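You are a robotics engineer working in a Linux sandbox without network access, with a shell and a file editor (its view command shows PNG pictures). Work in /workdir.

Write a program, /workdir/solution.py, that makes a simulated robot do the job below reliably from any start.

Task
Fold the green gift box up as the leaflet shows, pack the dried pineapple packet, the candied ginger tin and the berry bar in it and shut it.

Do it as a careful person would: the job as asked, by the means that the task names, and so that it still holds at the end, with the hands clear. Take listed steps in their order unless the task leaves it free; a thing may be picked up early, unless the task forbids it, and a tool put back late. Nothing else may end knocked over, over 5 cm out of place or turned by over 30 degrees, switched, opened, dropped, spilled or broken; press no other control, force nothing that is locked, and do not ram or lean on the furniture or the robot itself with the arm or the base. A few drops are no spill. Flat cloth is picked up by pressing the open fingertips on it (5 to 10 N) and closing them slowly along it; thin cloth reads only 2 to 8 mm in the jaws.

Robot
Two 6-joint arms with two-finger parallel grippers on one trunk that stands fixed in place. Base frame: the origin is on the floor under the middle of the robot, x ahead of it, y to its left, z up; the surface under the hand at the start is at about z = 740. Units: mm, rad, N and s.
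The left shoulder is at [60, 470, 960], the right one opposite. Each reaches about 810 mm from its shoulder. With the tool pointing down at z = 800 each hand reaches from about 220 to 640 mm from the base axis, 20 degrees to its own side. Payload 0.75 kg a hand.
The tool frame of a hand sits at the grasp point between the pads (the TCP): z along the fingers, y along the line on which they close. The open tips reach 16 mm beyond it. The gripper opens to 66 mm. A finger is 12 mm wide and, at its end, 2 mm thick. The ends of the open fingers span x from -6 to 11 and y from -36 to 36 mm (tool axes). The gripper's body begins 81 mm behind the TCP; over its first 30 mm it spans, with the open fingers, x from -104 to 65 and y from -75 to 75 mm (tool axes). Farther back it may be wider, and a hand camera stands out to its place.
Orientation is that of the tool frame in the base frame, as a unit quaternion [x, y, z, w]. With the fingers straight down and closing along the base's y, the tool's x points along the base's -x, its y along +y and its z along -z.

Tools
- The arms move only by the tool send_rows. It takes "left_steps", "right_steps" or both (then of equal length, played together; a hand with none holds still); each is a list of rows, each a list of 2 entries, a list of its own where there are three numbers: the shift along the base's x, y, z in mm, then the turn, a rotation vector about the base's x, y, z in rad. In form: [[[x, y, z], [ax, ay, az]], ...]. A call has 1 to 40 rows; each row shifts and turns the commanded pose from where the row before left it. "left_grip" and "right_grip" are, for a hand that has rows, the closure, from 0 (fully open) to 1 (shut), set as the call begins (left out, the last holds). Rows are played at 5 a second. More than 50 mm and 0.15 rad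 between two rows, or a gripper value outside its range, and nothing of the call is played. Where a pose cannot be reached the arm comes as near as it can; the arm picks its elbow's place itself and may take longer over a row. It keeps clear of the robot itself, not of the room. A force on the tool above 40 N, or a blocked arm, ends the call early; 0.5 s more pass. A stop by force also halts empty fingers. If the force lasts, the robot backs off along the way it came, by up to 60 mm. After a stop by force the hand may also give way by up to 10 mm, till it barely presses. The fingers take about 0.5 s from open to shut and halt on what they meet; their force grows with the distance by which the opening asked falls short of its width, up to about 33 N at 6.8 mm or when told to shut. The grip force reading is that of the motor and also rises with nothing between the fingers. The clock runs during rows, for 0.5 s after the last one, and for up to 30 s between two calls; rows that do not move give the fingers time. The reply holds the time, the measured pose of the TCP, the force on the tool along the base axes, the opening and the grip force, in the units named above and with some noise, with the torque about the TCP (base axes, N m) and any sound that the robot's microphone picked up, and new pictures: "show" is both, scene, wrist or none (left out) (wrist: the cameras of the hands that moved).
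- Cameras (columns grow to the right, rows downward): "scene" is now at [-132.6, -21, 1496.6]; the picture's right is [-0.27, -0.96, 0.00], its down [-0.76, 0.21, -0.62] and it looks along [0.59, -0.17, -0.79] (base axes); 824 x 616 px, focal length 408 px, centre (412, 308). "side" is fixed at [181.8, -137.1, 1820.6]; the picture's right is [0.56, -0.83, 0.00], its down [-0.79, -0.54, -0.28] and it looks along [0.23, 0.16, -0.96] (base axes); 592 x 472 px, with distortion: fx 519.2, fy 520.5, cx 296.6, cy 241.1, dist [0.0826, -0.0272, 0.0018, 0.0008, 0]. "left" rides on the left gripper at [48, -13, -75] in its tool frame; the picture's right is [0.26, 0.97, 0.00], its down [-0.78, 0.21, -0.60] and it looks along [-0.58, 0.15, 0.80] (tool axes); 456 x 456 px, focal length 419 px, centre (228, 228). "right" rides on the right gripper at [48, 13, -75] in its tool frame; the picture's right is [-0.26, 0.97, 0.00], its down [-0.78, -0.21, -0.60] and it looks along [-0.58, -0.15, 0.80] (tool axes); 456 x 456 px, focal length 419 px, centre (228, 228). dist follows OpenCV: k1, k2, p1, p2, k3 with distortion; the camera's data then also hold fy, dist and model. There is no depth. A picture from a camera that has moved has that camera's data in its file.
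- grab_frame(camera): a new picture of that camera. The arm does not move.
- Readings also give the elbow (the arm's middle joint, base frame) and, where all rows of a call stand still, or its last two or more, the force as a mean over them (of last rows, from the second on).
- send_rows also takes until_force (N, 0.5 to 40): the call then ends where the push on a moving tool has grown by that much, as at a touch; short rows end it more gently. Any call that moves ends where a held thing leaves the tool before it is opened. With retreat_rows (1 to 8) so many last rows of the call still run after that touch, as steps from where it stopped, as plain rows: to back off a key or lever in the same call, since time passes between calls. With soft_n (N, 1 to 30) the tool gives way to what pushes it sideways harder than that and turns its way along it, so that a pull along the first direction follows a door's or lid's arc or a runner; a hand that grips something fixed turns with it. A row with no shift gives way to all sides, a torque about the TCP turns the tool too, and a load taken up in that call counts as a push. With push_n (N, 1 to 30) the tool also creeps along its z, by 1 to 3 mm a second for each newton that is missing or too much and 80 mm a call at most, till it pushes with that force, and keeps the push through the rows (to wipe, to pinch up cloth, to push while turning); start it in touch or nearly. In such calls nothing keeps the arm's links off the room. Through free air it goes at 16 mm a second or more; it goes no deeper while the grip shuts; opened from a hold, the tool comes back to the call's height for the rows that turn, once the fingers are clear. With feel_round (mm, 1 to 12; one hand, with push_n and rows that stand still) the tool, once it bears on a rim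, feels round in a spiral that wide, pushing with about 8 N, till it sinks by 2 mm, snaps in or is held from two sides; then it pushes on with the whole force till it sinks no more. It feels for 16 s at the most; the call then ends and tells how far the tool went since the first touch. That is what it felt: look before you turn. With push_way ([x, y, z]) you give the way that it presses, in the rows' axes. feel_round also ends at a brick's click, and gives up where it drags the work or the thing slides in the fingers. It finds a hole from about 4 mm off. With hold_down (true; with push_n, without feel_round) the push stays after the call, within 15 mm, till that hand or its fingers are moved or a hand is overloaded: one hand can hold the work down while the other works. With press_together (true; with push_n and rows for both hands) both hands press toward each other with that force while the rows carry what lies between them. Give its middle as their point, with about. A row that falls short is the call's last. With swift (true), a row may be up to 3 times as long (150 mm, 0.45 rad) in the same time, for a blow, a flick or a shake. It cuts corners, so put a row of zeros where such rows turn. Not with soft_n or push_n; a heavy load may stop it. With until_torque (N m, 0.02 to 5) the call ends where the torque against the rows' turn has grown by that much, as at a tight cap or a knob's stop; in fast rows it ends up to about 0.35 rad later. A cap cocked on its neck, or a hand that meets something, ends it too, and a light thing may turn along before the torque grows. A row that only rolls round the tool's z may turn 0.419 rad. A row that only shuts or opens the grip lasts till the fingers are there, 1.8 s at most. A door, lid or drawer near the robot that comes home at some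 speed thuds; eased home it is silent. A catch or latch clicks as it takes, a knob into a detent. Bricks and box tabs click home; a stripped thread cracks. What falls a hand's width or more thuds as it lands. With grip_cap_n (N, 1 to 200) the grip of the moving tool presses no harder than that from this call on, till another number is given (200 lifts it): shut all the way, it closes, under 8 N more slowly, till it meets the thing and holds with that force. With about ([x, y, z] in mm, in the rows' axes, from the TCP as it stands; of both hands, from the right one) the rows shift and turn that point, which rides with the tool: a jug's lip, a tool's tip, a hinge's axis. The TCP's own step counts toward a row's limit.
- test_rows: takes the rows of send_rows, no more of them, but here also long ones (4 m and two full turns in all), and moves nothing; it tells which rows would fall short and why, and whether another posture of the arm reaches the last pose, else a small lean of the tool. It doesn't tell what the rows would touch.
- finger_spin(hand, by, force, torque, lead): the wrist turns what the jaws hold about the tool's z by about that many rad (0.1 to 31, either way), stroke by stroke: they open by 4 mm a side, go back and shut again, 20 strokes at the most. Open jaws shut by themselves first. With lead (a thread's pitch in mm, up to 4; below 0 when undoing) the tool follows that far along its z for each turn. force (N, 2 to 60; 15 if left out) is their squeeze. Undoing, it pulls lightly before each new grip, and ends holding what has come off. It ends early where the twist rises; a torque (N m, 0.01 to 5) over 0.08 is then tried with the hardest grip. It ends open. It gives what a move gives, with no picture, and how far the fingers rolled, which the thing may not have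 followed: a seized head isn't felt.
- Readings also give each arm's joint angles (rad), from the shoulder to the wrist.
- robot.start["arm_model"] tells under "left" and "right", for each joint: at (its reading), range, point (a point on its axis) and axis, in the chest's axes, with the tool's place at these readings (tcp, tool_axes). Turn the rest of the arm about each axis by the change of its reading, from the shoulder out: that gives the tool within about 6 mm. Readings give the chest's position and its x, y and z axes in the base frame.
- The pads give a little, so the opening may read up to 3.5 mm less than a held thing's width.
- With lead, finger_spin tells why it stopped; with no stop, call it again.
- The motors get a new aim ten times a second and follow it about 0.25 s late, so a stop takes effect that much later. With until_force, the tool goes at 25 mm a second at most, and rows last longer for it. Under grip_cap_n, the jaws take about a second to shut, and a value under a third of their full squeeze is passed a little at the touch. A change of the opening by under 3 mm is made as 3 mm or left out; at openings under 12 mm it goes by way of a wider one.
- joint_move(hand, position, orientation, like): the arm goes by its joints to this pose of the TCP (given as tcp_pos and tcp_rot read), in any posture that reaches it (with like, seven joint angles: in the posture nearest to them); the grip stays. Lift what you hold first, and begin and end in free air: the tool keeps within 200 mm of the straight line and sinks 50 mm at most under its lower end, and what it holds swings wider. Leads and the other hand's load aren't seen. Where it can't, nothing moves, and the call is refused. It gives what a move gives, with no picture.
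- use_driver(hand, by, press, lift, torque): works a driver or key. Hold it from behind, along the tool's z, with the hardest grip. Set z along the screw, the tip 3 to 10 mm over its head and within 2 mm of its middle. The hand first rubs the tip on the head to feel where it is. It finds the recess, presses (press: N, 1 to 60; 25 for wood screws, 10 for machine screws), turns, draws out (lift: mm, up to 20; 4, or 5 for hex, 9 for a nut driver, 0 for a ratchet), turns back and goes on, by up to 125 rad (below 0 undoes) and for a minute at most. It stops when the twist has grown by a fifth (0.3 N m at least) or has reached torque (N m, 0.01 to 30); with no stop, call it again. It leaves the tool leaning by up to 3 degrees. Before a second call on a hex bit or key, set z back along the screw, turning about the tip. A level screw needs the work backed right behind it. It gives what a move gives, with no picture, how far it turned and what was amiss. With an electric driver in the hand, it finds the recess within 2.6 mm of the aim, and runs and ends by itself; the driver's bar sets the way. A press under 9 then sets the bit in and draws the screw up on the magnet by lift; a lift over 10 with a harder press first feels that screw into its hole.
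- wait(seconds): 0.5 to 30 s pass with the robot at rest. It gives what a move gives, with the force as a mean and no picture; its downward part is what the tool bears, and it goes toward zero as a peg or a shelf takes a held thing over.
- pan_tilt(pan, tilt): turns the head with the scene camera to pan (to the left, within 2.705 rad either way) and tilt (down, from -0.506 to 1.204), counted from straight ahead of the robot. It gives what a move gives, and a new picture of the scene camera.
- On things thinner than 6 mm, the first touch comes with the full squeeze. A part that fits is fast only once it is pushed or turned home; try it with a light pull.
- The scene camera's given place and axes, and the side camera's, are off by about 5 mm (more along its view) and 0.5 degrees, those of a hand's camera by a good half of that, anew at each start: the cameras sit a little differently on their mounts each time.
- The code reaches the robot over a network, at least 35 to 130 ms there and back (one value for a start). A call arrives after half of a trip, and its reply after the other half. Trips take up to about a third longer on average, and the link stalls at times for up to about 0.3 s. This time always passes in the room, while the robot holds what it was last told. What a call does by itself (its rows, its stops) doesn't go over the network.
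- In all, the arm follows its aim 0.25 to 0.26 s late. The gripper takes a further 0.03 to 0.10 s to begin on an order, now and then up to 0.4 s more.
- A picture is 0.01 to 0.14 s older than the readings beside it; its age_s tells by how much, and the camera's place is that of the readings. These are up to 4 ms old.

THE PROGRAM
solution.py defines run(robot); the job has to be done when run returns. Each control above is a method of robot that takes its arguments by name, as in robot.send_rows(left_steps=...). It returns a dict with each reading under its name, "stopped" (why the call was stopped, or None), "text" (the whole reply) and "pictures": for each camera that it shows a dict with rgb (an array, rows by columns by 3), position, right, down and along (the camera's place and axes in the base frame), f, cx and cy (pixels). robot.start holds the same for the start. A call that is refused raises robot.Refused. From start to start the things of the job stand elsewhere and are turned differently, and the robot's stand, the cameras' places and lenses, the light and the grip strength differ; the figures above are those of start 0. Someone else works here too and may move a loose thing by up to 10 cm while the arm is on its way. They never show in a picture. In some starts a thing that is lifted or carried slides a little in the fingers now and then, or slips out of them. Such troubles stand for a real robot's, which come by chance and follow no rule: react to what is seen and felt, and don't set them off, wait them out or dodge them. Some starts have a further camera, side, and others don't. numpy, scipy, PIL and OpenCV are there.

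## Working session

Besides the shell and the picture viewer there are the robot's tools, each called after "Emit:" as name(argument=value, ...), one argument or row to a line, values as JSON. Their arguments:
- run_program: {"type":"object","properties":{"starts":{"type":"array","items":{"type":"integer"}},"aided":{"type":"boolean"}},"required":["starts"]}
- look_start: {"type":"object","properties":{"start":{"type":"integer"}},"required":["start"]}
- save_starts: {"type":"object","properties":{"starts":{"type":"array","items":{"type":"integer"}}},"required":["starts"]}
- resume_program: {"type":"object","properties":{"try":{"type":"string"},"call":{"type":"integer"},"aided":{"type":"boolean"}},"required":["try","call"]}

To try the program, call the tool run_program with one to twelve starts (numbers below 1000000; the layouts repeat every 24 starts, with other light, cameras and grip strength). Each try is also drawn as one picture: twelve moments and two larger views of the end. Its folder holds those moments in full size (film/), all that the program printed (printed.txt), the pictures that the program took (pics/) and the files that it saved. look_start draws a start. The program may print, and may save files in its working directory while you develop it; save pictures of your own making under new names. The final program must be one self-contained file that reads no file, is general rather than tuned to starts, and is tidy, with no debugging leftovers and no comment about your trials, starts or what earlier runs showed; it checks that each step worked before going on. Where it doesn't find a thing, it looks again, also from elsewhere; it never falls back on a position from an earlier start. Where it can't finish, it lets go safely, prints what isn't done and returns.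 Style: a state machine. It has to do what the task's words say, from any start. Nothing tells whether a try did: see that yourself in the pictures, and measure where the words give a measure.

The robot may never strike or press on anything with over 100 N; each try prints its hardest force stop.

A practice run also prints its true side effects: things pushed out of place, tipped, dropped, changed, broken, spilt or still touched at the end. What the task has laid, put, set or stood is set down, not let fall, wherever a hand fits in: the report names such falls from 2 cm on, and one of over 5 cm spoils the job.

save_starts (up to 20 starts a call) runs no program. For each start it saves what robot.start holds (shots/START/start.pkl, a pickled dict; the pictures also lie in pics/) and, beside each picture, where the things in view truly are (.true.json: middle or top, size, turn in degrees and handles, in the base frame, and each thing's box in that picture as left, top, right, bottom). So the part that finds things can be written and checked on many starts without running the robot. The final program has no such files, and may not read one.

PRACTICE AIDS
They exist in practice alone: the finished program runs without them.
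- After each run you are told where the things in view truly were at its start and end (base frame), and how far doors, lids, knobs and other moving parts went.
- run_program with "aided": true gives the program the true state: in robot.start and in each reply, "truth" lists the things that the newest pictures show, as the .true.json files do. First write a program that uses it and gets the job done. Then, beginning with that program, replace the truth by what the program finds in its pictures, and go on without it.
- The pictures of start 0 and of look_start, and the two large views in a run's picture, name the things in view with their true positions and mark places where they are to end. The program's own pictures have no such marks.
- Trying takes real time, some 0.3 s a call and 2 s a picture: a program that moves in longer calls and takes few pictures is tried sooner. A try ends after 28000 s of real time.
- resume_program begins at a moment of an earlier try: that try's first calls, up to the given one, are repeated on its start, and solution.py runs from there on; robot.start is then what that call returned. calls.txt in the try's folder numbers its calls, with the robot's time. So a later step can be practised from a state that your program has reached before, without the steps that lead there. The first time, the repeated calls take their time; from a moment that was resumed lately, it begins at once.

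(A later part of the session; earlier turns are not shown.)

```bash
cd /workdir; cat src/30_flat.py src/35_box.py
```

```text
# ---------------------------------------------------------------- the flat blank

CARD = 1.5
# Right half of the blank's outline. Box frame: origin under the middle of the floor, y toward the lid.
HALF_OUTLINE = np.array([
    (0, -90.2), (3.9, -91.1), (5.9, -92), (9.3, -95.4), (11.2, -101), (83.5, -101), (84.8, -99.5), (105.4, -98),
    (130.3, -83.6), (130.2, -57.4), (125.1, -52), (135.4, -51.9), (136.7, -48.9), (189, -45.8), (189, 45.8),
    (136.7, 48.9), (135.4, 51.9), (125.1, 52), (130.2, 57.4), (130.2, 83.5), (105.4, 97.9), (84.8, 99.5),
    (77.1, 101.8), (90.6, 107.1), (100.6, 115.8), (111.2, 130.4), (119.2, 145.2), (119.2, 181.2), (78.5, 195.5),
    (77.1, 199.9), (73.4, 201.1), (73.2, 224.3), (71.4, 231.8), (66.9, 238.4), (60.6, 242.9), (52.9, 245), (0, 245)])
OUTLINE = np.vstack([HALF_OUTLINE, (HALF_OUTLINE * (-1, 1))[-2:0:-1]])


def along_polygon(corners, step):
    """Evenly spread points on a counter-clockwise polygon, and the outward normals there."""
    points, normals = [], []
    for a, b in zip(corners, np.roll(corners, -1, axis=0)):
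        n = max(1, int(np.linalg.norm(b - a) / step))
        points.append(a + np.outer((np.arange(n) + 0.5) / n, b - a))
        normals.append(np.tile(unit((b[1] - a[1], a[0] - b[0])), (n, 1)))
    return np.vstack(points), np.vstack(normals)


RIM, RIM_NORMALS = along_polygon(OUTLINE, 0.5)
RIM_TREE = cKDTree(RIM)


class View:
    """A picture with the pose of the camera that took it."""

    def __init__(self, picture, pose=None):
        self.picture = picture
        self.at, self.axes = pose or picture_pose(picture)
        self.f, self.centre = picture["f"], vec(picture["cx"], picture["cy"]) - 0.5
        self.image = cv2.GaussianBlur(picture["rgb"].astype(np.float32), (0, 0), 0.8)
        red, green = self.image[..., 0], self.image[..., 1]
        self.greenness = (green - red) / (green + red + 20)

    def project(self, points):
        local = (np.asarray(points, float) - self.at) @ self.axes
        return local[..., :2] / np.maximum(local[..., 2:], 1) * self.f + self.centre

    def rays(self, pixels):
        return np.column_stack([(pixels - self.centre) / self.f, np.ones(len(pixels))])

    def on_level(self, pixels, z, pose=None):
        """Where the pixels' rays meet the level z, and their depths there."""
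        at, axes = pose or (self.at, self.axes)
        rays = self.rays(pixels) @ axes.T
        depth = (z - at[2]) / np.minimum(rays[:, 2], -1e-3)
        return at[:2] + rays[:, :2] * depth[:, None], depth

    def from_above(self, image, corner, size, scale, z):
        """The image on the level z, as a map whose rows run along y and whose columns run along x."""
        x, y = np.meshgrid(corner[0] + scale * np.arange(size[0]), corner[1] + scale * np.arange(size[1]))
        pixels = self.project(np.dstack([x, y, np.full(x.shape, z)])).astype(np.float32)
        return cv2.remap(image, pixels[..., 0], pixels[..., 1], cv2.INTER_LINEAR)

    def card_mask(self):
        mask = (self.greenness > 0.08) & (self.image[..., 1] > 1.12 * self.image[..., 2])
        return cv2.morphologyEx(mask.astype(np.uint8), cv2.MORPH_OPEN, np.ones((3, 3)))

    def wood_mask(self):
        mask = (self.greenness < -0.04) & (self.image[..., 0] > 1.3 * self.image[..., 2]) & (self.image[..., 0] > 55)
        return cv2.morphologyEx(mask.astype(np.uint8), cv2.MORPH_OPEN, np.ones((3, 3)))

    def card_border(self):
        """Sub-pixel points where green card meets the wooden table."""
        contours = [c[:, 0] for c in cv2.findContours(self.card_mask(), cv2.RETR_EXTERNAL, cv2.CHAIN_APPROX_NONE)[0]
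                    if len(c) > 60]
        if not contours:
            return np.zeros((0, 2))
        u, v = np.vstack(contours).T
        height, width = self.greenness.shape
        keep = cv2.dilate(self.wood_mask(), np.ones((9, 9)))[v, u] > 0
        keep &= (u > 3) & (v > 3) & (u < width - 4) & (v < height - 4)
        u, v = u[keep], v[keep]
        normals = -np.column_stack([cv2.Sobel(self.greenness, -1, 1, 0, ksize=5)[v, u],
                                    cv2.Sobel(self.greenness, -1, 0, 1, ksize=5)[v, u]])
        normals /= np.linalg.norm(normals, axis=1, keepdims=True) + 1e-9
        pixels, shifts = np.column_stack([u, v]), np.arange(-4, 4.01, 0.25)
        profile = sample(self.image[..., 1] - self.image[..., 0], pixels[:, None] + normals[:, None] * shifts[:, None])
        profile, good = profile - (profile[:, :1] + profile[:, -1:]) / 2, (profile[:, 0] > 5) & (profile[:, -1] < -5)
        k, i = np.argmax(profile < 0, axis=1).clip(1), np.arange(len(pixels))
        shift = shifts[k - 1] + 0.25 * profile[i, k - 1] / (profile[i, k - 1] - profile[i, k] + 1e-9)
        return (pixels + normals * shift.clip(-4, 4)[:, None])[good]


def sample(image, pixels):
    return map_coordinates(image, [pixels[..., 1], pixels[..., 0]], order=1, mode="nearest")


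def to_local(points, place):
    """Table points in the frame that a place (x, y, yaw) sets."""
    return (points - place[:2]) @ rz(place[2])[:2, :2]


def to_table(points, place):
    return np.asarray(points) @ rz(place[2])[:2, :2].T + place[:2]


def fit_outline(seen, start, prior, scales):
    """Match border points to the blank's outline. seen(x) gives them in the box frame, with their pixel weights."""
    x = np.array(start, float)
    for scale in scales:
        near = RIM_TREE.query(seen(x)[0])[1]

        def misses(y):
            points, weight = seen(y)
            return np.r_[((points - RIM[near]) * RIM_NORMALS[near]).sum(1) * weight, prior(y) * min(scale, 1)]

        x = least_squares(misses, x, loss="cauchy", f_scale=scale, max_nfev=6, x_scale="jac").x
    points, weight = seen(x)
    return x, RIM_TREE.query(points)[0] * weight


def find_blank(view):
    """Place (x, y, yaw) of the flat blank in a scene picture, or None."""
    corner, size, scale = vec(0, -750), (200, 310), 4.0
    card, wood = (view.from_above(mask.astype(np.float32), corner, size, scale, TABLE)
                  for mask in (view.card_mask(), view.wood_mask()))
    evidence, best = cv2.copyMakeBorder(card - wood, 70, 70, 70, 70, cv2.BORDER_CONSTANT), (0, None)
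    for yaw in np.arange(0, 360, 3) * DEG:
        shape = np.zeros((141, 141), np.float32)
        cv2.fillPoly(shape, [np.int32(np.round(to_table(OUTLINE, vec(0, 0, yaw)) / scale + 70))], 1)
        _, score, _, where = cv2.minMaxLoc(cv2.matchTemplate(evidence, shape / shape.sum(), cv2.TM_CCORR))
        if score > best[0]:
            best = score, np.r_[corner + scale * np.array(where), yaw]
    if best[0] < 0.55:
        return None
    points, depth = view.on_level(view.card_border(), TABLE + CARD)
    near = RIM_TREE.query(to_local(points, best[1]))[0] < 20
    if near.sum() < 150:
        return None
    place, misses = fit_outline(lambda x: (to_local(points[near], x), view.f / depth[near]), best[1],
                                lambda x: x[:0], (4, 3, 2, 1, 1))
    return np.r_[place[:2], wrap(place[2])] if np.mean(misses < 2.5) > 0.7 else None


def shifted(pose, x):
    """A camera pose moved by x[:3] and turned by x[3:]."""
    return pose[0] + x[:3], rot(x[3:]) @ pose[1]


def locate_camera(view, border, place, size):
    """True camera pose from the blank's border, and the border points that agree with it."""
    def seen(x):
        points, depth = view.on_level(border, TABLE + CARD, shifted((view.at, view.axes), x))
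        return to_local(points, place), view.f / depth.clip(100)

    x, misses = fit_outline(seen, np.zeros(6), lambda x: x / size, (50, 30, 20, 15, 10, 7, 5, 3, 2, 1, 1))
    return shifted((view.at, view.axes), x), misses < 1.5


def finger_edges(arm, image, gap):
    """Points on the fingers' silhouettes in a brightness image: for each, its finger, its edge and its pixel."""
    f, centre = image["f"], vec(image["cx"], image["cy"]) - 0.5
    at, axes = arm.camera_in_tool()
    found = []
    for side in (-1, 1):
        local = (finger_corners(gap, side) - at) @ axes
        pixels = local[:, :2] / local[:, 2:] * f + centre
        hull = ConvexHull(pixels).vertices
        for a, b in zip(hull, np.roll(hull, -1)):
            length = np.linalg.norm(pixels[b] - pixels[a])
            if min(a, b) > 3 or length < 20:
                continue
            way = (pixels[b] - pixels[a]) / length
            normal = vec(way[1], -way[0])
            along = np.arange(7, length - 7, 2.0) if max(a, b) < 4 else np.arange(12, 130, 4.0)
            line = pixels[a] + np.outer(along, way) if a < 4 else pixels[b] - np.outer(along, way)
            line = line[(line.min(1) > 12) & (line.max(1) < 2 * centre[0] - 12)]
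            found.append((side, a, b, line, normal))
    return found


def finger_points(arm, views, gap):
    """Silhouette points of the open fingers, from pictures with changing backgrounds."""
    brightness = np.mean([view.image[..., 1] for view in views], axis=0)
    change = cv2.GaussianBlur(np.log(brightness + 10), (0, 0), 0.5)
    found = []
    edges = finger_edges(arm, views[0].picture, gap)
    for side in (-1, 1):
        own = [edge for edge in edges if edge[0] == side]
        line = np.vstack([edge[3] for edge in own])
        normal = np.vstack([np.tile(edge[4], (len(edge[3]), 1)) for edge in own])
        grid = np.mgrid[-30:31, -30:31].reshape(2, -1).T[:, None]
        step = sample(change, line + 3 * normal + grid) - sample(change, line - 3 * normal + grid)
        offset = grid[np.argmax(np.minimum(step, 0.5).mean(1))]
        shifts = np.arange(-6, 6.01, 0.25)
        for _, a, b, line, normal in own:
            slope = np.gradient(sample(brightness, (line + offset)[:, None] + np.outer(shifts, normal)), axis=1)
            weight = np.maximum(slope - 0.5 * slope.max(1, keepdims=True), 0) + 1e-9
            found.append((side, a, b, line + offset + np.outer(weight @ shifts / weight.sum(1), normal)))
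    return found


def finger_misses(arm, error, points, view, gap):
    at, axes = arm.camera_in_tool(error)
    misses = []
    for side, a, b, pixels in points:
        local = (finger_corners(gap, side)[[a, b]] - at) @ axes
        ends = local[:, :2] / local[:, 2:] * view.f + view.centre
        way = unit(ends[1] - ends[0])
        misses.append((pixels - ends[0]) @ vec(way[1], -way[0]))
    return np.concatenate(misses)


def calibrate(arm, pictures, place):
    """Fit an arm's errors to pictures of the flat blank and of its own fingers. Tells whether they agree."""
    views = [View(picture, arm.camera(picture)) for picture in pictures]
    fingers = finger_points(arm, views, arm.gap)
    shots = []
    for view in views:
        border = view.card_border()
        border = border[::max(1, len(border) // 250)]
        if len(border) < 80:
            continue
        pose, good = locate_camera(view, border, place, np.r_[[12] * 3, [4 * DEG] * 3])
        if good.mean() > 0.7:
            border = border[good][::2]
            near = RIM_TREE.query(to_local(view.on_level(border, TABLE + CARD, pose)[0], place))[1]
            shots.append((view, border, near))
    if len(shots) < 5:
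        return False

    def misses(x):
        error, out = x * arm.ERROR_SIZE, []
        for view, border, near in shots:
            points, depth = view.on_level(border, TABLE + CARD, arm.camera(view.picture, error))
            out.append(((to_local(points, place) - RIM[near]) * RIM_NORMALS[near]).sum(1) * view.f / depth)
        return np.r_[np.concatenate(out), finger_misses(arm, error, fingers, views[0], arm.gap), x]

    x = least_squares(misses, arm.error / arm.ERROR_SIZE, loss="soft_l1", f_scale=3, max_nfev=12).x
    fit = least_squares(misses, x, loss="cauchy", max_nfev=12)
    arm.error = fit.x * arm.ERROR_SIZE
    trace("calib", arm.name, len(shots), np.median(abs(fit.fun)), np.mean(abs(fit.fun) < 1.5), np.median(abs(finger_misses(arm, arm.error, fingers, views[0], arm.gap))), fit.x)
    return np.mean(abs(fit.fun) < 1.5) > 0.85


# ---------------------------------------------------------------- the box as hinged panels

def mirrored(half):
    return np.vstack([half, (np.array(half) * (-1, 1))[::-1]])


def make_panels():
    """For each panel: its parent, a point on its crease, the way from the crease to its free edge, its outline."""
    front = [(0.1, -90.2), (5.9, -92), (9.3, -95.4), (11.2, -101), (83.5, -101), (83.5, -50.6)]
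    tuck = [(73.3, 200.7), (73.2, 224.3), (71.4, 231.8), (66.9, 238.4), (60.6, 242.9), (52.9, 245)]
    ear = np.array([(83, 52), (125.1, 52), (130.2, 57.4), (130.2, 83.5), (105.4, 98), (83, 99.6)])
    wing = [(76.5, 101.6), (90.6, 107.1), (100.6, 115.8), (111.2, 130.4), (119.2, 145.2), (119.2, 181.2), (76.5, 196.2)]
    panels = {"floor": (None, (0, 0), (0, 1), mirrored([(85.2, -50.6), (85.2, 50.6)])),
              "front": ("floor", (0, -50.6), (0, -1), mirrored(front)),
              "back": ("floor", (0, 50.6), (0, 1), mirrored([(83.5, 50.6), (83.5, 101.4)])),
              "lid": ("back", (0, 101.4), (0, 1), mirrored([(77, 101.4), (77, 200.7)])),
              "tuck": ("lid", (0, 200.7), (0, 1), mirrored(tuck))}
    for side, s in (("left", -1), ("right", 1)):
        for name, parent, x, outline in (
                ("front ear", "front", 83, ear * (1, -1)), ("back ear", "back", 83, ear), ("wing", "lid", 76.5, wing),
                ("outer", "floor", 85.2, [(85.2, -52), (135.8, -52), (135.8, 52), (85.2, 52)]),
                ("top", side + " outer", 135.8, [(135.8, -49), (140.9, -48.7), (140.9, 48.7), (135.8, 49)]),
                ("inner", side + " top", 140.9, [(140.9, -48.7), (189, -45.8), (189, 45.8), (140.9, 48.7)])):
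            panels[f"{side} {name}"] = (parent, (s * x, 0), (s, 0), np.array(outline) * (s, 1))
    return panels


PANELS = make_panels()
CREASES = [name for name in PANELS if name != "floor"]


def spread_over(outline, step=7.0):
    """Points all over a flat outline."""
    grid = np.mgrid[-200:200:step, -110:250:step].reshape(2, -1).T
    inside = [point for point in grid if cv2.pointPolygonTest(np.float32(outline), tuple(point), False) > 0]
    return np.vstack(inside + [along_polygon(outline, step / 2)[0]])


PANEL_POINTS = {name: spread_over(panel[3]) for name, panel in PANELS.items()}


class Box:
    """The box's place (x, y, yaw) on the table and the angles of its creases."""

    def __init__(self, place, angles=None):
        self.place = np.array(place, float)
        self.angles = {name: 0.0 for name in PANELS} | (angles or {})

    def bent(self, changes):
        return Box(self.place, self.angles | changes)

    def frame(self, panel="floor"):
        """Turn and shift that take a panel's points from the flat blank to where they are now."""
        parent, crease, outward, _ = PANELS[panel]
        if parent is None:
            return rz(self.place[2]), np.r_[self.place[:2], TABLE + CARD / 2]
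        R, p = self.frame(parent)
        fold, pivot = rot(vec(outward[1], -outward[0], 0) * self.angles[panel]), vec(*crease, 0)
        return R @ fold, p + R @ (pivot - fold @ pivot)

    def point(self, x, y, z=0.0, panel="floor"):
        """Base-frame place of a point of a panel; z counts from the middle of the card toward its inner face."""
        R, p = self.frame(panel)
        return p + R @ vec(x, y, z)

    def way(self, x, y, z=0.0, panel="floor"):
        return self.frame(panel)[0] @ vec(x, y, z)

    def local(self, point):
        R, p = self.frame()
        return (point - p) @ R

    def outline(self, panel):
        R, p = self.frame(panel)
        return p + PANELS[panel][3] @ R[:, :2].T

    def surface(self, panels=PANELS):
        frames = {name: self.frame(name) for name in panels}
        return np.vstack([p + PANEL_POINTS[name] @ R[:, :2].T for name, (R, p) in frames.items()])

    def tool(self, azimuth, elevation, roll=0):
        """Tool axes for a hand that leans toward an azimuth of the box; all in degrees.

        At roll 0 the jaws close level and the side of the hand with the long bracket is uppermost."""
        return rz(self.place[2] + azimuth * DEG) @ ry((270 - elevation) * DEG) @ rz(np.pi + roll * DEG)
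```

```bash
cd /workdir; cat src/40_plan.py src/90_exp.py; cat mk.sh last.sh dry.py
```

```text
# ---------------------------------------------------------------- ways through free air

JOINT_STEP = vec(0.05, 0.05, 0.06, 0.12, 0.1, 0.13)


class Planner(Mover):
    """Takes a hand from place to place without touching the box, the things or the other arm."""

    def __init__(self, robot):
        super().__init__(robot)
        self.box = None
        self.others = np.zeros((0, 3))

    def obstacles(self, name):
        card = [] if self.box is None else [self.box.surface()]
        return np.vstack([self.arms[OTHER[name]].surface(), self.others] + card)

    def room(self, name, q, gap, points):
        arm = self.arms[name]
        return min(*arm.clearance(q, gap, points), arm.headroom(q), arm.tip(q)[2] - TABLE)

    def parked(self, name):
        return self.arms[name].solve(vec(270, 400 * self.arms[name].side, 1030), DOWN)

    def detours(self, name, q):
        """Joint angles near q, with the hand raised or drawn back."""
        arm = self.arms[name]
        p, R = arm.pose(q)
        home = unit((SHOULDER[name] - p) * (1, 1, 0))
        shifts = [way * length for way in (UP, -R[:, 2], unit(UP + home)) for length in (35, 80, 140, 210)]
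        return [q] + [near for near in (arm.solve(p + shift, R) for shift in shifts) if near is not None]

    def travel(self, name, target, gap=None, **options):
        """Swing to the joint angles by the shortest of some ways that keep clear of everything."""
        arm, points = self.arms[name], self.obstacles(name)
        widest = max(arm.gap, gap or 0)
        ends = [(arm.tip(q), self.room(name, q, widest, points)) for q in (arm.goal, target)]
        known = {}

        def free(a, b):
            key = a.tobytes(), b.tobytes()
            if key not in known:
                count = 1 + int(2.5 * max(abs(b - a) / JOINT_STEP))
                steps = (a + (b - a) * t for t in np.random.default_rng(0).permutation(np.linspace(0, 1, count + 1)))
                known[key] = all(self.room(name, q, widest, points) > min(
                    [20] + [room - 2 + 0.1 * np.linalg.norm(arm.tip(q) - tip) for tip, room in ends]) for q in steps)
            return known[key]

        ways = [[arm.goal, a] + middle + [b, target] for a in self.detours(name, arm.goal)
                for b in self.detours(name, target) for middle in ([], [self.parked(name)])]
        for way in sorted(ways, key=lambda way: np.linalg.norm(np.diff(way, axis=0) / JOINT_STEP, axis=1).sum()):
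            if all(free(way[k], way[k + 1]) for k in [0, -2] + list(range(1, len(way) - 2))):
                goals = [a + (b - a) * t for a, b in zip(way, way[1:])
                         for t in np.linspace(0, 1, 1 + int(np.ceil(max(abs(b - a) / JOINT_STEP))))[1:]]
                return self.play({name: goals + [target]}, None if gap is None else {name: gap}, **options)
        raise Failed(f"the {name} hand finds no free way to {np.round(arm.tip(target))}")

    def reach(self, name, tip, R, gap=None, **options):
        q = self.arms[name].solve(*at_tip(tip, R))
        if q is None:
            raise Failed(f"the {name} hand does not reach {np.round(tip)}")
        self.travel(name, q, gap, **options)

    def trace_tips(self, name, tips, R=None, **options):
        """Move the finger ends along straight lines, the hand turned as given or as it is."""
        R = self.arms[name].pose(self.arms[name].goal)[1] if R is None else R
        self.go(name, *[at_tip(tip, R) for tip in tips], **options)


# ---- experiment helpers
TRUE={'front wall':'front','back wall':'back','lid':'lid','tuck flap':'tuck'}
SHORT={'front':'F','back':'B','lid':'Lid','tuck':'Tk'}
for s_ in HANDS:
    for a_,b_,c_ in (('front ear','front ear','FE'),('back ear','back ear','BE'),('outer wall','outer','O'),('wall top','top','T'),('inner wall','inner','I'),('lid wing','wing','W')):
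        TRUE[s_+' '+a_]=s_+' '+b_;SHORT[s_+' '+b_]=s_[0]+c_
def truth_text(r):
    out=[]
    for t in r.get('truth',[]):
        n=t['name']
        if n=='green gift box': out.append('~%d,%d,%d/%d/%d'%(*t['centre'],t['yaw'],t['tilt']))
        elif n.startswith('green') and 'now' in t and abs(t['now'])>1.5: out.append('%s=%.0f'%(SHORT[TRUE[n[15:]]],t['now']))
    return ' '.join(sorted(out))
class Spy:
    def __init__(s,robot): s.robot=robot; s.start=robot.start; s.Refused=robot.Refused; s.n=0; s.last=robot.start; s.keys=set(robot.start)|{'left_mean force','right_mean force'}; s.true={}
    def __getattr__(s,name):
        f=getattr(s.robot,name)
        def call(**k):
            r=f(**k); s.last=r; s.n+=1
            for t in r.get('truth',[]): s.true[t['name']]=t
            for line in r['text'].split('\n'):
                if line.split(':')[0] not in s.keys and 'joints allow' not in line and name!='grab_frame': trace('   TEXT',s.n,line[:200])
            return r
        return call
class Lab(Planner):
    def __init__(s,robot):
        _OUT[0]=open('out.txt','w'); super().__init__(Spy(robot)); s.k=0; s.log=[]; s.shots=[]; s.gauge=None; s.watch=True
    def play(s,goals,gaps=None,*a,**k):
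        if s.watch and s.box is not None:
            for h,g in goals.items():
                o=s.arms[OTHER[h]];A=s.arms[h];gap=(gaps or {}).get(h,A.gap)
                w={'hands':min(min(A.clearance(q,gap,o.surface())) for q in g),'fixed':min(A.headroom(q) for q in g),'box':min(A.clearance(q,gap,s.box.surface())[0] for q in g[::2])}
                w={n:round(x) for n,x in w.items() if x<12}
                if w: trace('   NEAR',s.robot.n+1,h,w)
        super().play(goals,gaps,*a,**k)
    def note(s,r):
        super().note(r)
        s.log.append({h:(a.command.copy(),a.q.copy(),a.force.copy(),np.array(r[h+'_torque']),a.load.copy(),a.goal.copy()) for h,a in s.arms.items()});return r
    def park(s,name):
        a=s.arms[name]; p,R=a.pose()
        if p[2]<930: s.go(name,(vec(p[0],p[1],930)-30*R[:,2]*vec(1,1,0),R))
        s.play({name:s.swing(name,a.solve(vec(270,400*a.side,1030),DOWN))})
    def head(s,x,y):
        s.note(s.robot.pan_tilt(pan=float(np.arctan2(y,x+150)),tilt=float(np.arctan2(750,np.hypot(x+140,y)))))
        return s.reply['pictures']['scene']
    def calib(s,name,place):
        a=s.arms[name];rng=np.random.default_rng(3);pics=[];at,axes=a.camera_in_tool()
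        for yaw,lean in ((-1.1,0.0),(-.6,.6),(0,0.1),(.5,.6),(1.1,0.1),(.7,.4),(0,.7),(-.6,.2)):
            for _ in range(300):
                R=rot(np.r_[rng.normal(0,.15,2)+vec(-lean*a.side,0),0])@rz(yaw+rng.normal(0,.1))@DOWN
                tg=np.r_[to_table(rng.uniform(-1,1,2)*(90,50),place),TABLE]
                p=tg-(R@axes)[:,2]*rng.uniform(240,400)-R@at;q=a.solve(p,R,.1)
                if q is not None and p[2]>860 and 240<p[0]<520 and (R@axes)[2,2]<-.6: break
            else: continue
            s.play({name:s.swing(name,q)},{name:OPEN},rest=2,show='wrist');pics.append(s.reply['pictures'][name])
        return calibrate(a,pics,place)
    def true_place(s):
        t=s.robot.true['green gift box'];return vec(t['centre'][0],t['centre'][1],t['yaw']*DEG)
    def setup(s):
        for h in HANDS: s.park(h); s.synchronise(h)
        place=find_blank(View(s.head(400,-100)));trace('place',place,truth_text(s.reply));s.gauge=place-s.true_place()
        for h in HANDS: s.calib(h,place); s.park(h)
        s.box=Box(place)
    def cheat(s):
        for c in ('scene','side'): s.robot.grab_frame(camera=c)
        s.box=Box(s.true_place()+s.gauge,{TRUE[n[15:]]:t['now']*DEG for n,t in s.robot.true.items() if n.startswith('green') and 'now' in t})
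        trace('CHEAT',s.box.place[:2],round(s.box.place[2]/DEG),' '.join('%s=%.0f'%(SHORT[n],s.box.angles[n]/DEG) for n in CREASES if abs(s.box.angles[n])>1.5*DEG))
        return s.box
    def B(s,p): return np.round(s.box.local(p)+(0,0,CARD/2),1)
    def st(s,name,tag=''):
        a=s.arms[name];trace(tag,name[0],s.B(a.tip(a.goal)),'is',s.B(a.tip()),'F',np.round(rz(-s.box.place[2])@a.force),'n',s.robot.n,truth_text(s.reply))
    def snap(s,tag,cams=('scene','side')):
        for c in cams:
            r=s.robot.grab_frame(camera=c);p=r['pictures'][c];im=p['rgb'][...,::-1]
            s.shots.append(dict(tag=tag,cam=c,pic=p,truth=r.get('truth'),true=dict(s.robot.true),q={h:a.q.copy() for h,a in s.arms.items()},gap={h:a.gap for h,a in s.arms.items()},place=s.box.place.copy(),gauge=s.gauge))
            if c in('scene','side'):
                u,v=np.int32(View(p).project(s.box.point(0,30,30)));im=cv2.copyMakeBorder(im,200,200,200,200,0)[v+200-114:v+200+114,u+200-114:u+200+114];im=cv2.resize(im,None,fx=2,fy=2,interpolation=cv2.INTER_CUBIC)
            im=cv2.convertScaleAbs(im,alpha=1.35);cv2.imwrite('s%02d_%s.png'%(s.k,tag),im);s.k+=1
    def keep(s,tag):
        pickle.dump(dict(arms={h:dict(a.__dict__) for h,a in s.arms.items()},place=s.box.place,angles=s.box.angles,n=s.robot.n,gauge=s.gauge,true=s.robot.true),open('state_%s.pkl'%tag,'wb'));trace('KEEP',tag,'call',s.robot.n)
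    def load(s,run,tag):
        d=pickle.load(open('/workdir/runs/%s/state_%s.pkl'%(run,tag),'rb'));s.box=Box(d['place'],d.get('angles'));s.robot.n=d['n'];s.robot.true=d.get('true',{})
        s.gauge=d.get('gauge',d['place']-vec(368,4,-112*DEG))
        for h in HANDS: s.arms[h].__dict__.update({'strained':d['arms'][h]['goal']}|d['arms'][h])
def run(robot):
    if 'left' not in robot.start.get('pictures',{}) or 'right' not in robot.start['pictures']:
        st=pickle.load(open('/workdir/shots/12/start.pkl','rb'));robot.start.update({k:v for k,v in st.items() if k not in robot.start or k=='pictures'})
    s=Work(robot)
    try: exp(s)
    except Exception:
        import traceback; e=sys.exc_info();trace('FAIL',repr(e[1])[:200],[(f.name,f.lineno) for f in traceback.extract_tb(e[2])][1:])
        try: s.snap('fail')
        except Exception: pass
    pickle.dump(dict(shots=s.shots,log=s.log,arms={h:dict(a.__dict__) for h,a in s.arms.items()}),open('shots.pkl','wb'))
#!/bin/bash
cd /workdir; cat src/[0-4]*.py src/90_exp.py src/95_work.py - > solution.py; python3 -m py_compile solution.py
#!/bin/bash
cd /workdir; D=${2:-$(ls -d runs/* | tail -1)}; echo $D; cut -c1-260 $D/out.txt
rm -f v/a.png; ls $D/s[0-9]*.png >/dev/null 2>&1 && python3 mp.py v/a.png 4 ${1:-0.8} 0 $D/s[0-9]*.png
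# kinematic dry run of solution.py's exp
import sys,os,pickle
exec(open('/workdir/solution.py').read());os.makedirs('/tmp/dry',exist_ok=True);os.chdir('/tmp/dry')
class Fake:
    start=pickle.load(open('/workdir/shots/12/start.pkl','rb'));Refused=KeyError
    def wait(s,**k): return s.start
class Dry(Work):
    def send(s,commands,gaps=None,*a,**k):
        for h in commands: s.arms[h].q=s.arms[h].goal;s.arms[h].command=commands[h][-1]
        for h,g in (gaps or {}).items(): s.arms[h].gap=g
        s.robot.n+=1
    def note(s,r): return r
    def cheat(s): return s.box
    def snap(s,*a): pass
    def st(s,*a): pass
    def synchronise(s,h): pass
s=Dry(Fake());_OUT[0]=sys.stdout
if len(sys.argv)>1: exec(open('/workdir/'+sys.argv[1]).read())
else: exp(s)
```

```bash
cd /workdir; cat src/95_work.py
```

```text
L,R_='left','right'
ZERO=np.zeros(3)
class Work(Lab):
    def lowest(s,R,gap):
        f=FINGER_SURFACE[:4]+(0,gap/2,0)-TIP
        return -(np.vstack([f,f*(1,-1,1)])@R.T)[:,2].min()
    def stroke(s,name,steps,gap=None,counter=0,**k):
        """steps: (tip, R, load)"""
        a=s.arms[name];G=[a.solve(*at_tip(t,R)) for t,R,_ in steps]
        if any(q is None for q in G) or abs(np.diff([a.goal]+G,axis=0)).max()>1: raise Failed('out of reach %s'%[q is not None for q in G])
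        goals,loads={name:G},{name:[l for _,_,l in steps]}
        if counter:
            o=s.arms[OTHER[name]];goals[o.name]=[o.goal]*len(G);loads[o.name]=[o.load*UP-counter*l*(1,1,0) for _,_,l in steps]
        s.play(goals,None if gap is None else {name:gap},loads=loads,**k)
    def now(s,name):
        a=s.arms[name];return a.tip(a.goal),a.pose(a.goal)[1]
    def hold(s,name,point,R,force=12):
        tip=point+UP*(s.lowest(R,0)+CARD/2)
        s.reach(name,tip+UP*22,R,0)
        s.stroke(name,[(tip+UP*h,R,-UP*f*force) for h,f in ((12,0),(5,0),(2,0),(0,0),(0,.3),(0,.6),(0,1))])
    def release(s,name,up=22):
        tip,R=s.now(name);load=s.arms[name].load*(1,1,0)
        s.stroke(name,[(tip,R,load),(tip+UP*up/2,R,load),(tip+UP*up,R,ZERO)])
    def leaning(s,name,tip,el,roll=0):
        d=SHOULDER[name]-tip
        return Box((0,0,0)).tool(np.arctan2(d[1],d[0])/DEG,el,roll)
    def drag(s,place,points,force=15,step=4):
        b=s.box;turn=wrap(place[2]-b.place[2]);n=1+int(max(np.linalg.norm(Box(place).point(*p)-b.point(*p)) for p in points.values())/step)
        boxes=[Box(np.r_[b.place[:2]+(place[:2]-b.place[:2])*t,b.place[2]+turn*t]) for t in np.linspace(0,1,n+1)]
        G={}
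        for h,pt in points.items():
            for el in (88,75,60,50):
                R=s.leaning(h,b.point(*pt),el);up=UP*(s.lowest(R,0)+CARD/2)
                G[h]=[s.arms[h].solve(*at_tip(x.point(*pt)+up,R)) for x in boxes]
                if all(q is not None for q in G[h]): break
            s.hold(h,b.point(*pt),R,8)
        for h,pt in points.items(): s.arms[h].load=s.arms[h].load+0.3*force*unit(boxes[-1].point(*pt)-b.point(*pt))
        s.play(G,rest=2,push_n=force,push_way=[0,0,-1])
        for h in points: s.release(h,35);s.synchronise(h)
    def scoop(s,name,panel,x,y,R,P=7,N=3,lift=2.5,passes=(32,80),gap=20,counter=.5):
        a=s.arms[name];b=s.box.bent({n:0 for n in [panel]});out=PANELS[panel][2];inward=-b.way(*out,0,panel)
        side=R[:,1]*np.sign(R[:,1]@inward)*gap/2;edge=b.point(x,y,0,panel)
        foot=np.r_[(edge+side-3*inward)[:2],TABLE+s.lowest(R,gap)];r=(edge-b.point(*PANELS[panel][1],0,panel))@-inward
        soft=unit(np.cross(UP,foot-SHOULDER[name]));soft=soft*np.sign(soft@inward)
        def say(t): trace('  ',t,'finger',s.B(a.tip()-side),'F',np.round(rz(-b.place[2])@a.force),truth_text(s.reply))
        s.reach(name,foot+UP*22,R,gap)
        for upto in passes:
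            s.trace_tips(name,[foot+UP*12,foot+UP*4]);s.settle(name)
            s.stroke(name,[(foot+UP*2,R,ZERO),(foot,R,ZERO),(foot,R,-UP*N)],rest=1);say('down')
            s.stroke(name,[(foot,R,-N*UP+soft*P*t) for t in np.linspace(0,1,6)[1:]],counter=counter);say('load')
            s.stroke(name,[(foot,R,soft*P)],counter=counter,pace=1.5,rest=0);say('ease');steps=[]
            for t in np.r_[8:min(upto,40)+1:8]*DEG:
                along,normal=inward*np.cos(t)-UP*np.sin(t),inward*np.sin(t)+UP*np.cos(t)
                steps.append((foot+(r+3)*inward-r*along,R,(soft*P+along-inward)*np.interp(t/DEG,(24,40),(1,.6))+normal*lift))
            top,_,load=steps[-1]
            if upto>40:
                run=r*np.cos(40*DEG)-(top[2]-TABLE)/np.tan(upto*DEG)
                steps+=[(top+inward*run*t,R,load*(1-t)+inward*t) for t in np.linspace(0,1,6)[1:]]
            s.stroke(name,steps,counter=counter);say('lift');top=steps[-1][0]
            back=np.r_[(foot-inward*3)[:2],top[2]]
            s.stroke(name,[(top,R,ZERO),((top+back)/2,R,ZERO),(back,R,ZERO)],counter=counter);say('off')
    def sweep(s,name,panel,x,y,R,face,upto=155,d=12,dwell=6,behind=2.5,F=2,end=4):
        """x,y: a point on the flap's free edge; face: the flap angle at which it lies along the finger's side"""
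        b=s.box;t0=b.angles[panel]/DEG;out=PANELS[panel][2];bend=lambda t:b.bent({panel:t*DEG})
        def at(t,off=0):
            c,f=bend(t),bend(max(t,face))
            return c.point(x,y,0,panel)-d*f.way(*out,0,panel)-(behind+off)*f.way(0,0,1,panel)
        push=lambda t:bend(max(t,face-30)).way(0,0,1,panel)
        first=at(t0,5);first[2]=max(first[2],TABLE+8)
        s.reach(name,first,R,0);o=s.arms[OTHER[name]];trace('  holder clear',np.min([o.clearance(o.goal,0,(lambda p:p[p[:,2]>745])(bend(t).surface())) for t in range(40,upto,15)],0))
        s.stroke(name,[(at(t0),R,ZERO)]+[(at(t),R,np.interp(t,(upto-20,upto),(F,end))*push(t)) for t in np.linspace(t0,upto,int((upto-t0)/9)+2)]);s.st(name,'  swept')
        if dwell: s.note(s.robot.wait(seconds=dwell));s.st(name,'  dwelt')
        s.stroke(name,[(at(t,3),R,ZERO) for t in np.linspace(upto,upto*.5,7)[1:]]+[(at(upto*.5,14),R,ZERO)])
    def twist(s,name,panel,x,y,axis,upto=152,depth=12,down=3,dwell=6,lever=1,flip=None):
        b=s.box;a=s.arms[name];t0=b.angles[panel]/DEG;ts=np.linspace(t0,upto,int((upto-t0)/7)+2)
        up=b.bent({PANELS[panel][0]:90*DEG}) if 'ear' in panel else b
        pose=lambda t,f:s.pinch_pose(up.bent({panel:t*DEG}),panel,x,y,axis,depth,f)
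        for f in ([flip] if flip else (1,-1)):
            Q=[a.solve(*at_tip(*pose(t,f))) for t in ts]
            if all(q is not None for q in Q) and abs(np.diff(Q,axis=0)).max()<1: break
        else: raise Failed('no twist')
        s.pinch(name,panel,x,y,axis,depth,f)
        s.stroke(name,[(*pose(t,f),-down*UP) for t in np.r_[t0,ts]]);s.st(name,'  twisted')
        if dwell: s.note(s.robot.wait(seconds=dwell))
        s.stroke(name,[(*pose(t,f),-down*UP) for t in np.linspace(upto,upto*.62,8)[1:]]+[(*pose(upto*.62,f),ZERO)]);s.st(name,'  back')
        s.grip(name,20);tip,R=s.now(name);s.trace_tips(name,[tip-R[:,2]*(depth+22)])
    def pinch_pose(s,b,panel,x,y,axis,depth=14,flip=1):
        """tip and R for a pinch on a panel; axis: finger direction in the panel's plane"""
        R=tool_frame(b.way(*axis,0,panel),flip*b.way(0,0,1,panel))
        return b.point(x,y,0,panel)+R[:,2]*depth,R
    def best_flip(s,name,b,panel,x,y,axis,depth=14):
        a=s.arms[name];pts=s.obstacles(name);out=[]
        for f in (1,-1):
            q=a.solve(*at_tip(*s.pinch_pose(b,panel,x,y,axis,depth,f)))
            out.append(-99 if q is None else min(a.clearance(q,20,pts)[0],a.headroom(q),40)-3*abs(q[5]))
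        return (1,-1)[int(np.argmax(out))]
    def pinch(s,name,panel,x,y,axis,depth=14,flip=None,gap=24):
        b=s.box;flip=flip or s.best_flip(name,b,panel,x,y,axis,depth)
        tip,R=s.pinch_pose(b,panel,x,y,axis,depth,flip)
        s.reach(name,tip-R[:,2]*(max(depth,16)+12),R,gap);s.trace_tips(name,[tip],step=8);s.settle(name);s.grip(name,0)
        trace('  pinch',panel,'flip',flip,'gap',s.arms[name].gap,truth_text(s.reply));return flip
    def tilted(s,b,t,**ang):
        """the box with its floor raised by t about the front crease"""
        c=b.bent({k:v*DEG for k,v in ang.items()});f0=c.frame;piv=b.point(0,-50.6);T=rot(b.way(1,0)*t*DEG)
        class X:
            def way(_,*a): return T@c.way(*a)
            def point(_,*a): return piv+T@(c.point(*a)-piv)
        return X()
    def unpinch(s,name,back=34,gap=20):
        s.grip(name,gap);tip,R=s.now(name);s.trace_tips(name,[tip-R[:,2]*back])
    def shift(s,name,place,x=35):
        b=s.box;f=s.pinch(name,'front',x,-101,(0,1),16);turn=wrap(place[2]-b.place[2])
        n=2+int(max(np.linalg.norm(place[:2]-b.place[:2])/8,abs(turn)/.06))
        s.stroke(name,[(*s.pinch_pose(Box(np.r_[b.place[:2]+(place[:2]-b.place[:2])*t,b.place[2]+turn*t],b.angles),'front',x,-101,(0,1),16,f),ZERO) for t in np.linspace(0,1,n)])
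        s.settle(name);s.unpinch(name)
    def roll_onto(s,h,upto=50,depth=20,dwell=3):
        b=s.box;g=-s.arms[h].side;axis=(g*np.tan(15*DEG),1);piv=b.point(g*85.2,0)
        f=s.pinch(h,'front',g*35,-101,axis,depth);tip,R=s.pinch_pose(b,'front',g*35,-101,axis,depth,f)
        def at(t,load):
            T=rot(b.way(0,g)*t*DEG);return piv+T@(tip-piv),T@R,-UP*load
        s.stroke(h,[at(t,2) for t in np.linspace(0,upto,10)]);s.st(h,'  rolled');s.note(s.robot.wait(seconds=dwell))
        s.stroke(h,[at(t,2) for t in np.linspace(upto,0,10)]+[(*s.pinch_pose(b.bent({'front':t*DEG}),'front',g*35,-101,axis,depth,f),-3*UP) for t in (89,91,93)]);s.st(h,'  down');s.unpinch(h)
    def side_pose(s,h,x,z,lam,gap):
        b=s.box;g=-s.arms[h].side;R=rot(b.way(1,0)*np.interp(lam,(7,25),(20,4))*DEG)@b.tool(90-90*g,90-lam,90*g);y=R[:,1]*np.sign(R[:,1]@b.way(g,0))
        return b.point(g*x,0,z)+y*gap/2,R
    def side_over(s,h,gap=32):
        b=s.box;g=-s.arms[h].side;a0=b.angles[h+' outer']/DEG;P=lambda *a:s.side_pose(h,*a,gap);inward=b.way(-g,0)
        def A(a,off=0): return P(85.2+104*np.cos(a*DEG)+off,max(20,104*np.sin(a*DEG)-np.interp(a,(20,90),(12,27))),np.interp(a,(20,90),(32,25)))
        s.reach(h,*A(a0,8),gap)
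        s.stroke(h,[(*A(a),inward*1.5) for a in np.linspace(a0,90,10)]);s.st(h,'  up');steps=[]
        for phi in range(15,91,15):
            c=b.bent({h+' outer':90*DEG,h+' top':phi/2*DEG,h+' inner':phi/2*DEG});p=b.local(c.point(g*162,0,-1,h+' inner'))
            steps.append((*P(abs(p[0]),p[2],25),3*c.way(0,0,1,h+' inner')))
        s.stroke(h,steps);s.st(h,'  over')
        s.stroke(h,[(*P(np.interp(t,(0,1),(59,56)),52-24*t,25-18*t),-3*UP) for t in np.linspace(0,1,6)]);s.st(h,'  down')
    def brace(s,h,force=4):
        b=s.box;g=-s.arms[h].side;panel=h+' back ear';axis=(-.17*g,-1)
        f=s.pinch(h,panel,118*g,90,axis,14)
        s.stroke(h,[(*s.pinch_pose(b.bent({'back':t*DEG,panel:90*DEG}),panel,118*g,90,axis,14,f),-force*UP) for t in (86,91,91)]);s.st(h,'  brace')
    def squeeze(s,h,steps,F=2):
        for gap,z,lam in steps:
            for _ in range(3):
                try: s.stroke(h,[(*s.side_pose(h,86.5-max(gap,7),z,lam,max(gap,7)),-F*UP)],gap,rest=2);break
                except Stopped: pass
            s.st(h,'  gap %.1f'%s.arms[h].gap)
    def lean_back(s,h,ts,force=4):
        b=s.box;g=-s.arms[h].side;panel=h+' back ear';axis=(.15*g,-1);f=np.sign(s.now(h)[1][:,1]@b.way(0,0,1,panel))
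        s.stroke(h,[(*s.pinch_pose(b.bent({'back':t*DEG,panel:90*DEG}),panel,108*g,96,axis,16,f),-force*UP) for t in ts]);s.st(h,'  back wall')
    def side(s,h,first):
        o=OTHER[h];g=-s.arms[h].side;s.travel(o,s.parked(o));s.roll_onto(h);b=s.cheat();s.travel(h,s.parked(h))
        if first: s.pinch(o,o+' back ear',-108*g,96,(-.15*g,-1),16,-g);s.lean_back(o,(81,81),4)
        else:
            tip,R=s.side_pose(o,82.6-10,30,0,20);s.reach(o,tip-R[:,2]*35,R,24);s.trace_tips(o,[tip]);s.settle(o);s.grip(o,0);s.stroke(o,[(tip,R,-UP*4)]);s.st(o,'  holds %.1f'%s.arms[o].gap)
        s.side_over(h);s.keep(h+'over')
        if first: s.squeeze(h,((25,24,4),(18,23,3),(12,23,3),(8,23,3)));s.lean_back(o,(86,91,91))
        else:
            s.unpinch(o,50,24);s.travel(o,s.parked(o));s.squeeze(h,((25,22,0),(18,20,-6),(12,20,-6),(8,21,-6),(8,22,0)))
        s.grip(h,0,rest=6,grip_cap_n=11);s.st(h,'grip %.1f %.1f'%(s.arms[h].gap,s.reply[h+'_finger_force']))
        s.stroke(h,[(*s.side_pose(h,79.5,z,3*first,7),-F*UP) for z,F in ((22,6),(21,12),(18,14),(15,14),(12,14))],rest=3);s.st(h,'slide %.1f'%s.arms[h].gap)
        s.grip(h,24,grip_cap_n=200);s.st(h,'open');tip,R=s.now(h);s.trace_tips(h,[tip-R[:,2]*60])
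        if first: s.unpinch(o,50);s.travel(o,s.parked(o))
        b=s.cheat();R=rot(b.way(1,0)*10*DEG)@b.tool(90-90*g,90,0);tip=b.point(g*82,0,51.5);s.reach(h,tip+UP*15,R,0);s.settle(h)
        s.stroke(h,[(tip,R,-UP*F) for F in (0,4,8,12,14)],rest=3);s.st(h,'press');s.release(h)
    def wall_pose(s,h,lean=20,y=-5,flip=1):
        b=s.box;g=-s.arms[h].side;return b.point(g*82.6,y,31),rot(b.way(1,0)*lean*DEG)@b.tool(90-90*g,90,90*g*flip)
    def hold_wall(s,h,*a):
        tip,R=s.wall_pose(h,*a);s.reach(h,tip-R[:,2]*38,R,24);s.trace_tips(h,[tip]);s.settle(h);s.grip(h,0);s.stroke(h,[(tip,R,-UP*4)]);s.st(h,'  holds %.1f'%s.arms[h].gap)
    def wing_pose(s,h,lid,wing,pitch,f,d=30,y=163):
        """pitch: angle of the fingers in the wing's plane; 0 = toward the wing's crease, 90 = toward the lid's crease"""
        g=-s.arms[h].side;c=s.box.bent({'lid':lid*DEG,h+' wing':wing*DEG})
        return s.pinch_pose(c,h+' wing',g*(76.5+d),y,(-g*np.cos(pitch*DEG),-np.sin(pitch*DEG)),0,f)
    def carry(s,h,place,lean=20):
        b=s.box;s.hold_wall(h,lean);turn=wrap(place[2]-b.place[2]);n=2+int(max(np.linalg.norm(place[:2]-b.place[:2])/8,abs(turn)/.06));steps=[]
        for t in np.linspace(0,1,n):
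            s.box=Box(np.r_[b.place[:2]+(place[:2]-b.place[:2])*t,b.place[2]+turn*t],b.angles);steps.append((*s.wall_pose(h,lean),ZERO))
        s.stroke(h,steps);s.settle(h);s.unpinch(h,45,24)
    def wing_path(s,h,f,keys,n=4,**k):
        keys=np.array(keys,float);s.stroke(h,[(*s.wing_pose(h,*(a+(c-a)*t),f,**k),ZERO) for a,c in zip(keys,keys[1:]) for t in np.linspace(0,1,n+1)[1:]]);s.st(h,'  wing %s'%keys[-1])
    def states(s,keys,step=7):
        """boxes along keys of crease angles in degrees"""
        out=[s.box]
        for key in keys:
            a=out[-1].angles;n=1+int(max(abs(v-a[k]/DEG) for k,v in key.items())/step);b0=out[-1]
            out+=[b0.bent({k:a[k]+(v*DEG-a[k])*t for k,v in key.items()}) for t in np.arange(1,n+1)/n]
        return out
    def merit(s,h,poses,boxes):
        a=s.arms[h];Q=[a.solve(*at_tip(*p)) for p in poses]
        if any(q is None for q in Q) or abs(np.diff(Q[1:],axis=0)).max()>.6: return -99
        o=s.arms[OTHER[h]].surface()
        return min(min(min(a.clearance(q,10,o))-12,a.clearance(q,10,b.surface())[0],a.headroom(q)+10,(q[2]-.5)*100,(q[4]-.2)*150) for q,b in list(zip(Q,boxes))[::2])
    def handle(s,h,panel,grasps,keys,dwell=None,load=ZERO,back=36):
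        B=s.states([k for k in keys if k!='dwell']);best=(-50,)
        for g in grasps:
            P=[s.pinch_pose(b,panel,*g) for b in B];R=P[0][1];Re=P[-1][1]
            m=s.merit(h,[(P[0][0]-R[:,2]*(max(g[3],16)+12),R)]+P+[(P[-1][0]-Re[:,2]*back,Re)],[B[0]]+B+[B[-1]])
            if m>best[0]: best=m,g
        if len(best)<2: raise Failed('no grasp')
        o=s.arms[OTHER[h]];trace('  holder clear',np.min([o.clearance(o.goal,0,b.surface(['lid','tuck','left wing','right wing'])) for b in B],0))
        g=best[1];trace('  grasp',panel,np.round(np.hstack(g),2),'merit',best[0]);s.pinch(h,panel,*g)
        for k in keys:
            if k=='dwell': s.note(s.robot.wait(seconds=4));continue
            B=s.states([k]);s.stroke(h,[(*s.pinch_pose(b,panel,*g),load) for b in B]);s.box=B[-1];s.st(h,'  %s'%k)
        s.unpinch(h,back,24);s.st(h,'  off')
    def wing_grasps(s,h,pitches,d=30,y=168):
        g=-s.arms[h].side
        return [(g*(76.5+d),y,(-g*np.cos(p*DEG),-np.sin(p*DEG)),0,f) for p in pitches for f in (1,-1)]
    def hold_roof(s,h,y=5,F=16,gap=7,el=45):
        g=-s.arms[h].side;b=s.box;R=b.tool(90-90*g,el,90*g);tip=b.point(g*86,y,51)+R[:,2]*gap/2;load=-UP*F+b.way(-g,0)*F*.22
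        s.reach(h,tip-R[:,2]*22,R,gap);s.trace_tips(h,[tip-R[:,2]*6]);s.settle(h);s.stroke(h,[(tip,R,load*f) for f in (0,.3,.6,1)],rest=2);s.st(h,'  roof')
    def close(s,h,d=26,gap=38,top=116,F=2.5,x=15):
        g=-s.arms[h].side;b=s.box
        def hand(el,gp,tip,which):
            R=rot(b.way(1,0)*(90-el)*DEG)@b.tool(90-90*g,78,0)@rz(np.pi*flip);front=R[:,1]*np.sign(R[:,1]@b.way(0,-1));return tip-which*front*gp/2,R
        flip=1
        def at(c,off=0,f=0):
            l,t=c.angles['lid']/DEG,c.angles['tuck']/DEG;el=min(180-l-np.arcsin(d*np.sin(t*DEG)/gap)/DEG,np.interp(l,(-10,40),(70,90)))
            return *hand(el,gap,c.point(x,200.7+d,-1-off,'tuck'),1),f*c.way(0,0,1,'tuck')
        t0=b.angles['tuck']/DEG
        s.reach(h,*at(b,16)[:2],gap);s.stroke(h,[at(b,8)]);s.settle(h);s.stroke(h,[at(b,3),at(b)])
        for k,f in (({'lid':25,'tuck':t0},.5),({'lid':45,'tuck':t0+10},1),({'lid':50,'tuck':95},F*.7),({'lid':52,'tuck':top},F),({'lid':62,'tuck':top},F),({'lid':71,'tuck':top},F)):
            B=s.states([k],5);s.stroke(h,[at(c,0,f) for c in B[1:]]);s.box=B[-1];s.st(h,'  %s'%k)
        s.snap('c');s.grip(h,62);s.st(h,'  open')
        for k,f in ((73,2),(82,3),(92,5)):
            B=s.states([{'lid':k}],4);s.stroke(h,[(*hand(np.interp(c.angles['lid']/DEG,(71,90),(72,80)),62,c.point(x,170,-1,'lid'),-1),-f*UP) for c in B[1:]],rest=2);s.box=B[-1];s.st(h,'  lid %d'%k)
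        s.note(s.robot.wait(seconds=4));s.release(h,50);s.st(h,'  off')
    def raise_lid(s,upto=15):
        h=R_;B=s.states([{'lid':upto}],8)
        def at(b,off=0,x=60,f=0):
            t=b.angles['lid']/DEG;R=b.tool(np.interp(t,(-80,0),(0,-5)),np.interp(t,(-80,0),(22,28)),0)
            return b.point(x,170,-np.interp(t,(-80,-40,0),(19,17,8))-off,'lid'),R,f*b.way(0,0,1,'lid')
        s.reach(h,*at(B[0],6,100)[:2],0);s.stroke(h,[at(B[0],6,80),at(B[0],6)]+[at(b,f=1.5) for b in B[:6]]);s.st(h,'  half')
        s.stroke(h,[at(b,f=1.5) for b in B[6:]],rest=4);s.st(h,'  up');s.box=B[-1];B=s.states([{'lid':-15}],8)
        s.stroke(h,[at(b) for b in B[1:]]+[at(B[-1],5,80),at(B[-1],5,105)]);s.st(h,'  off');s.box=s.box.bent({'lid':0})
```

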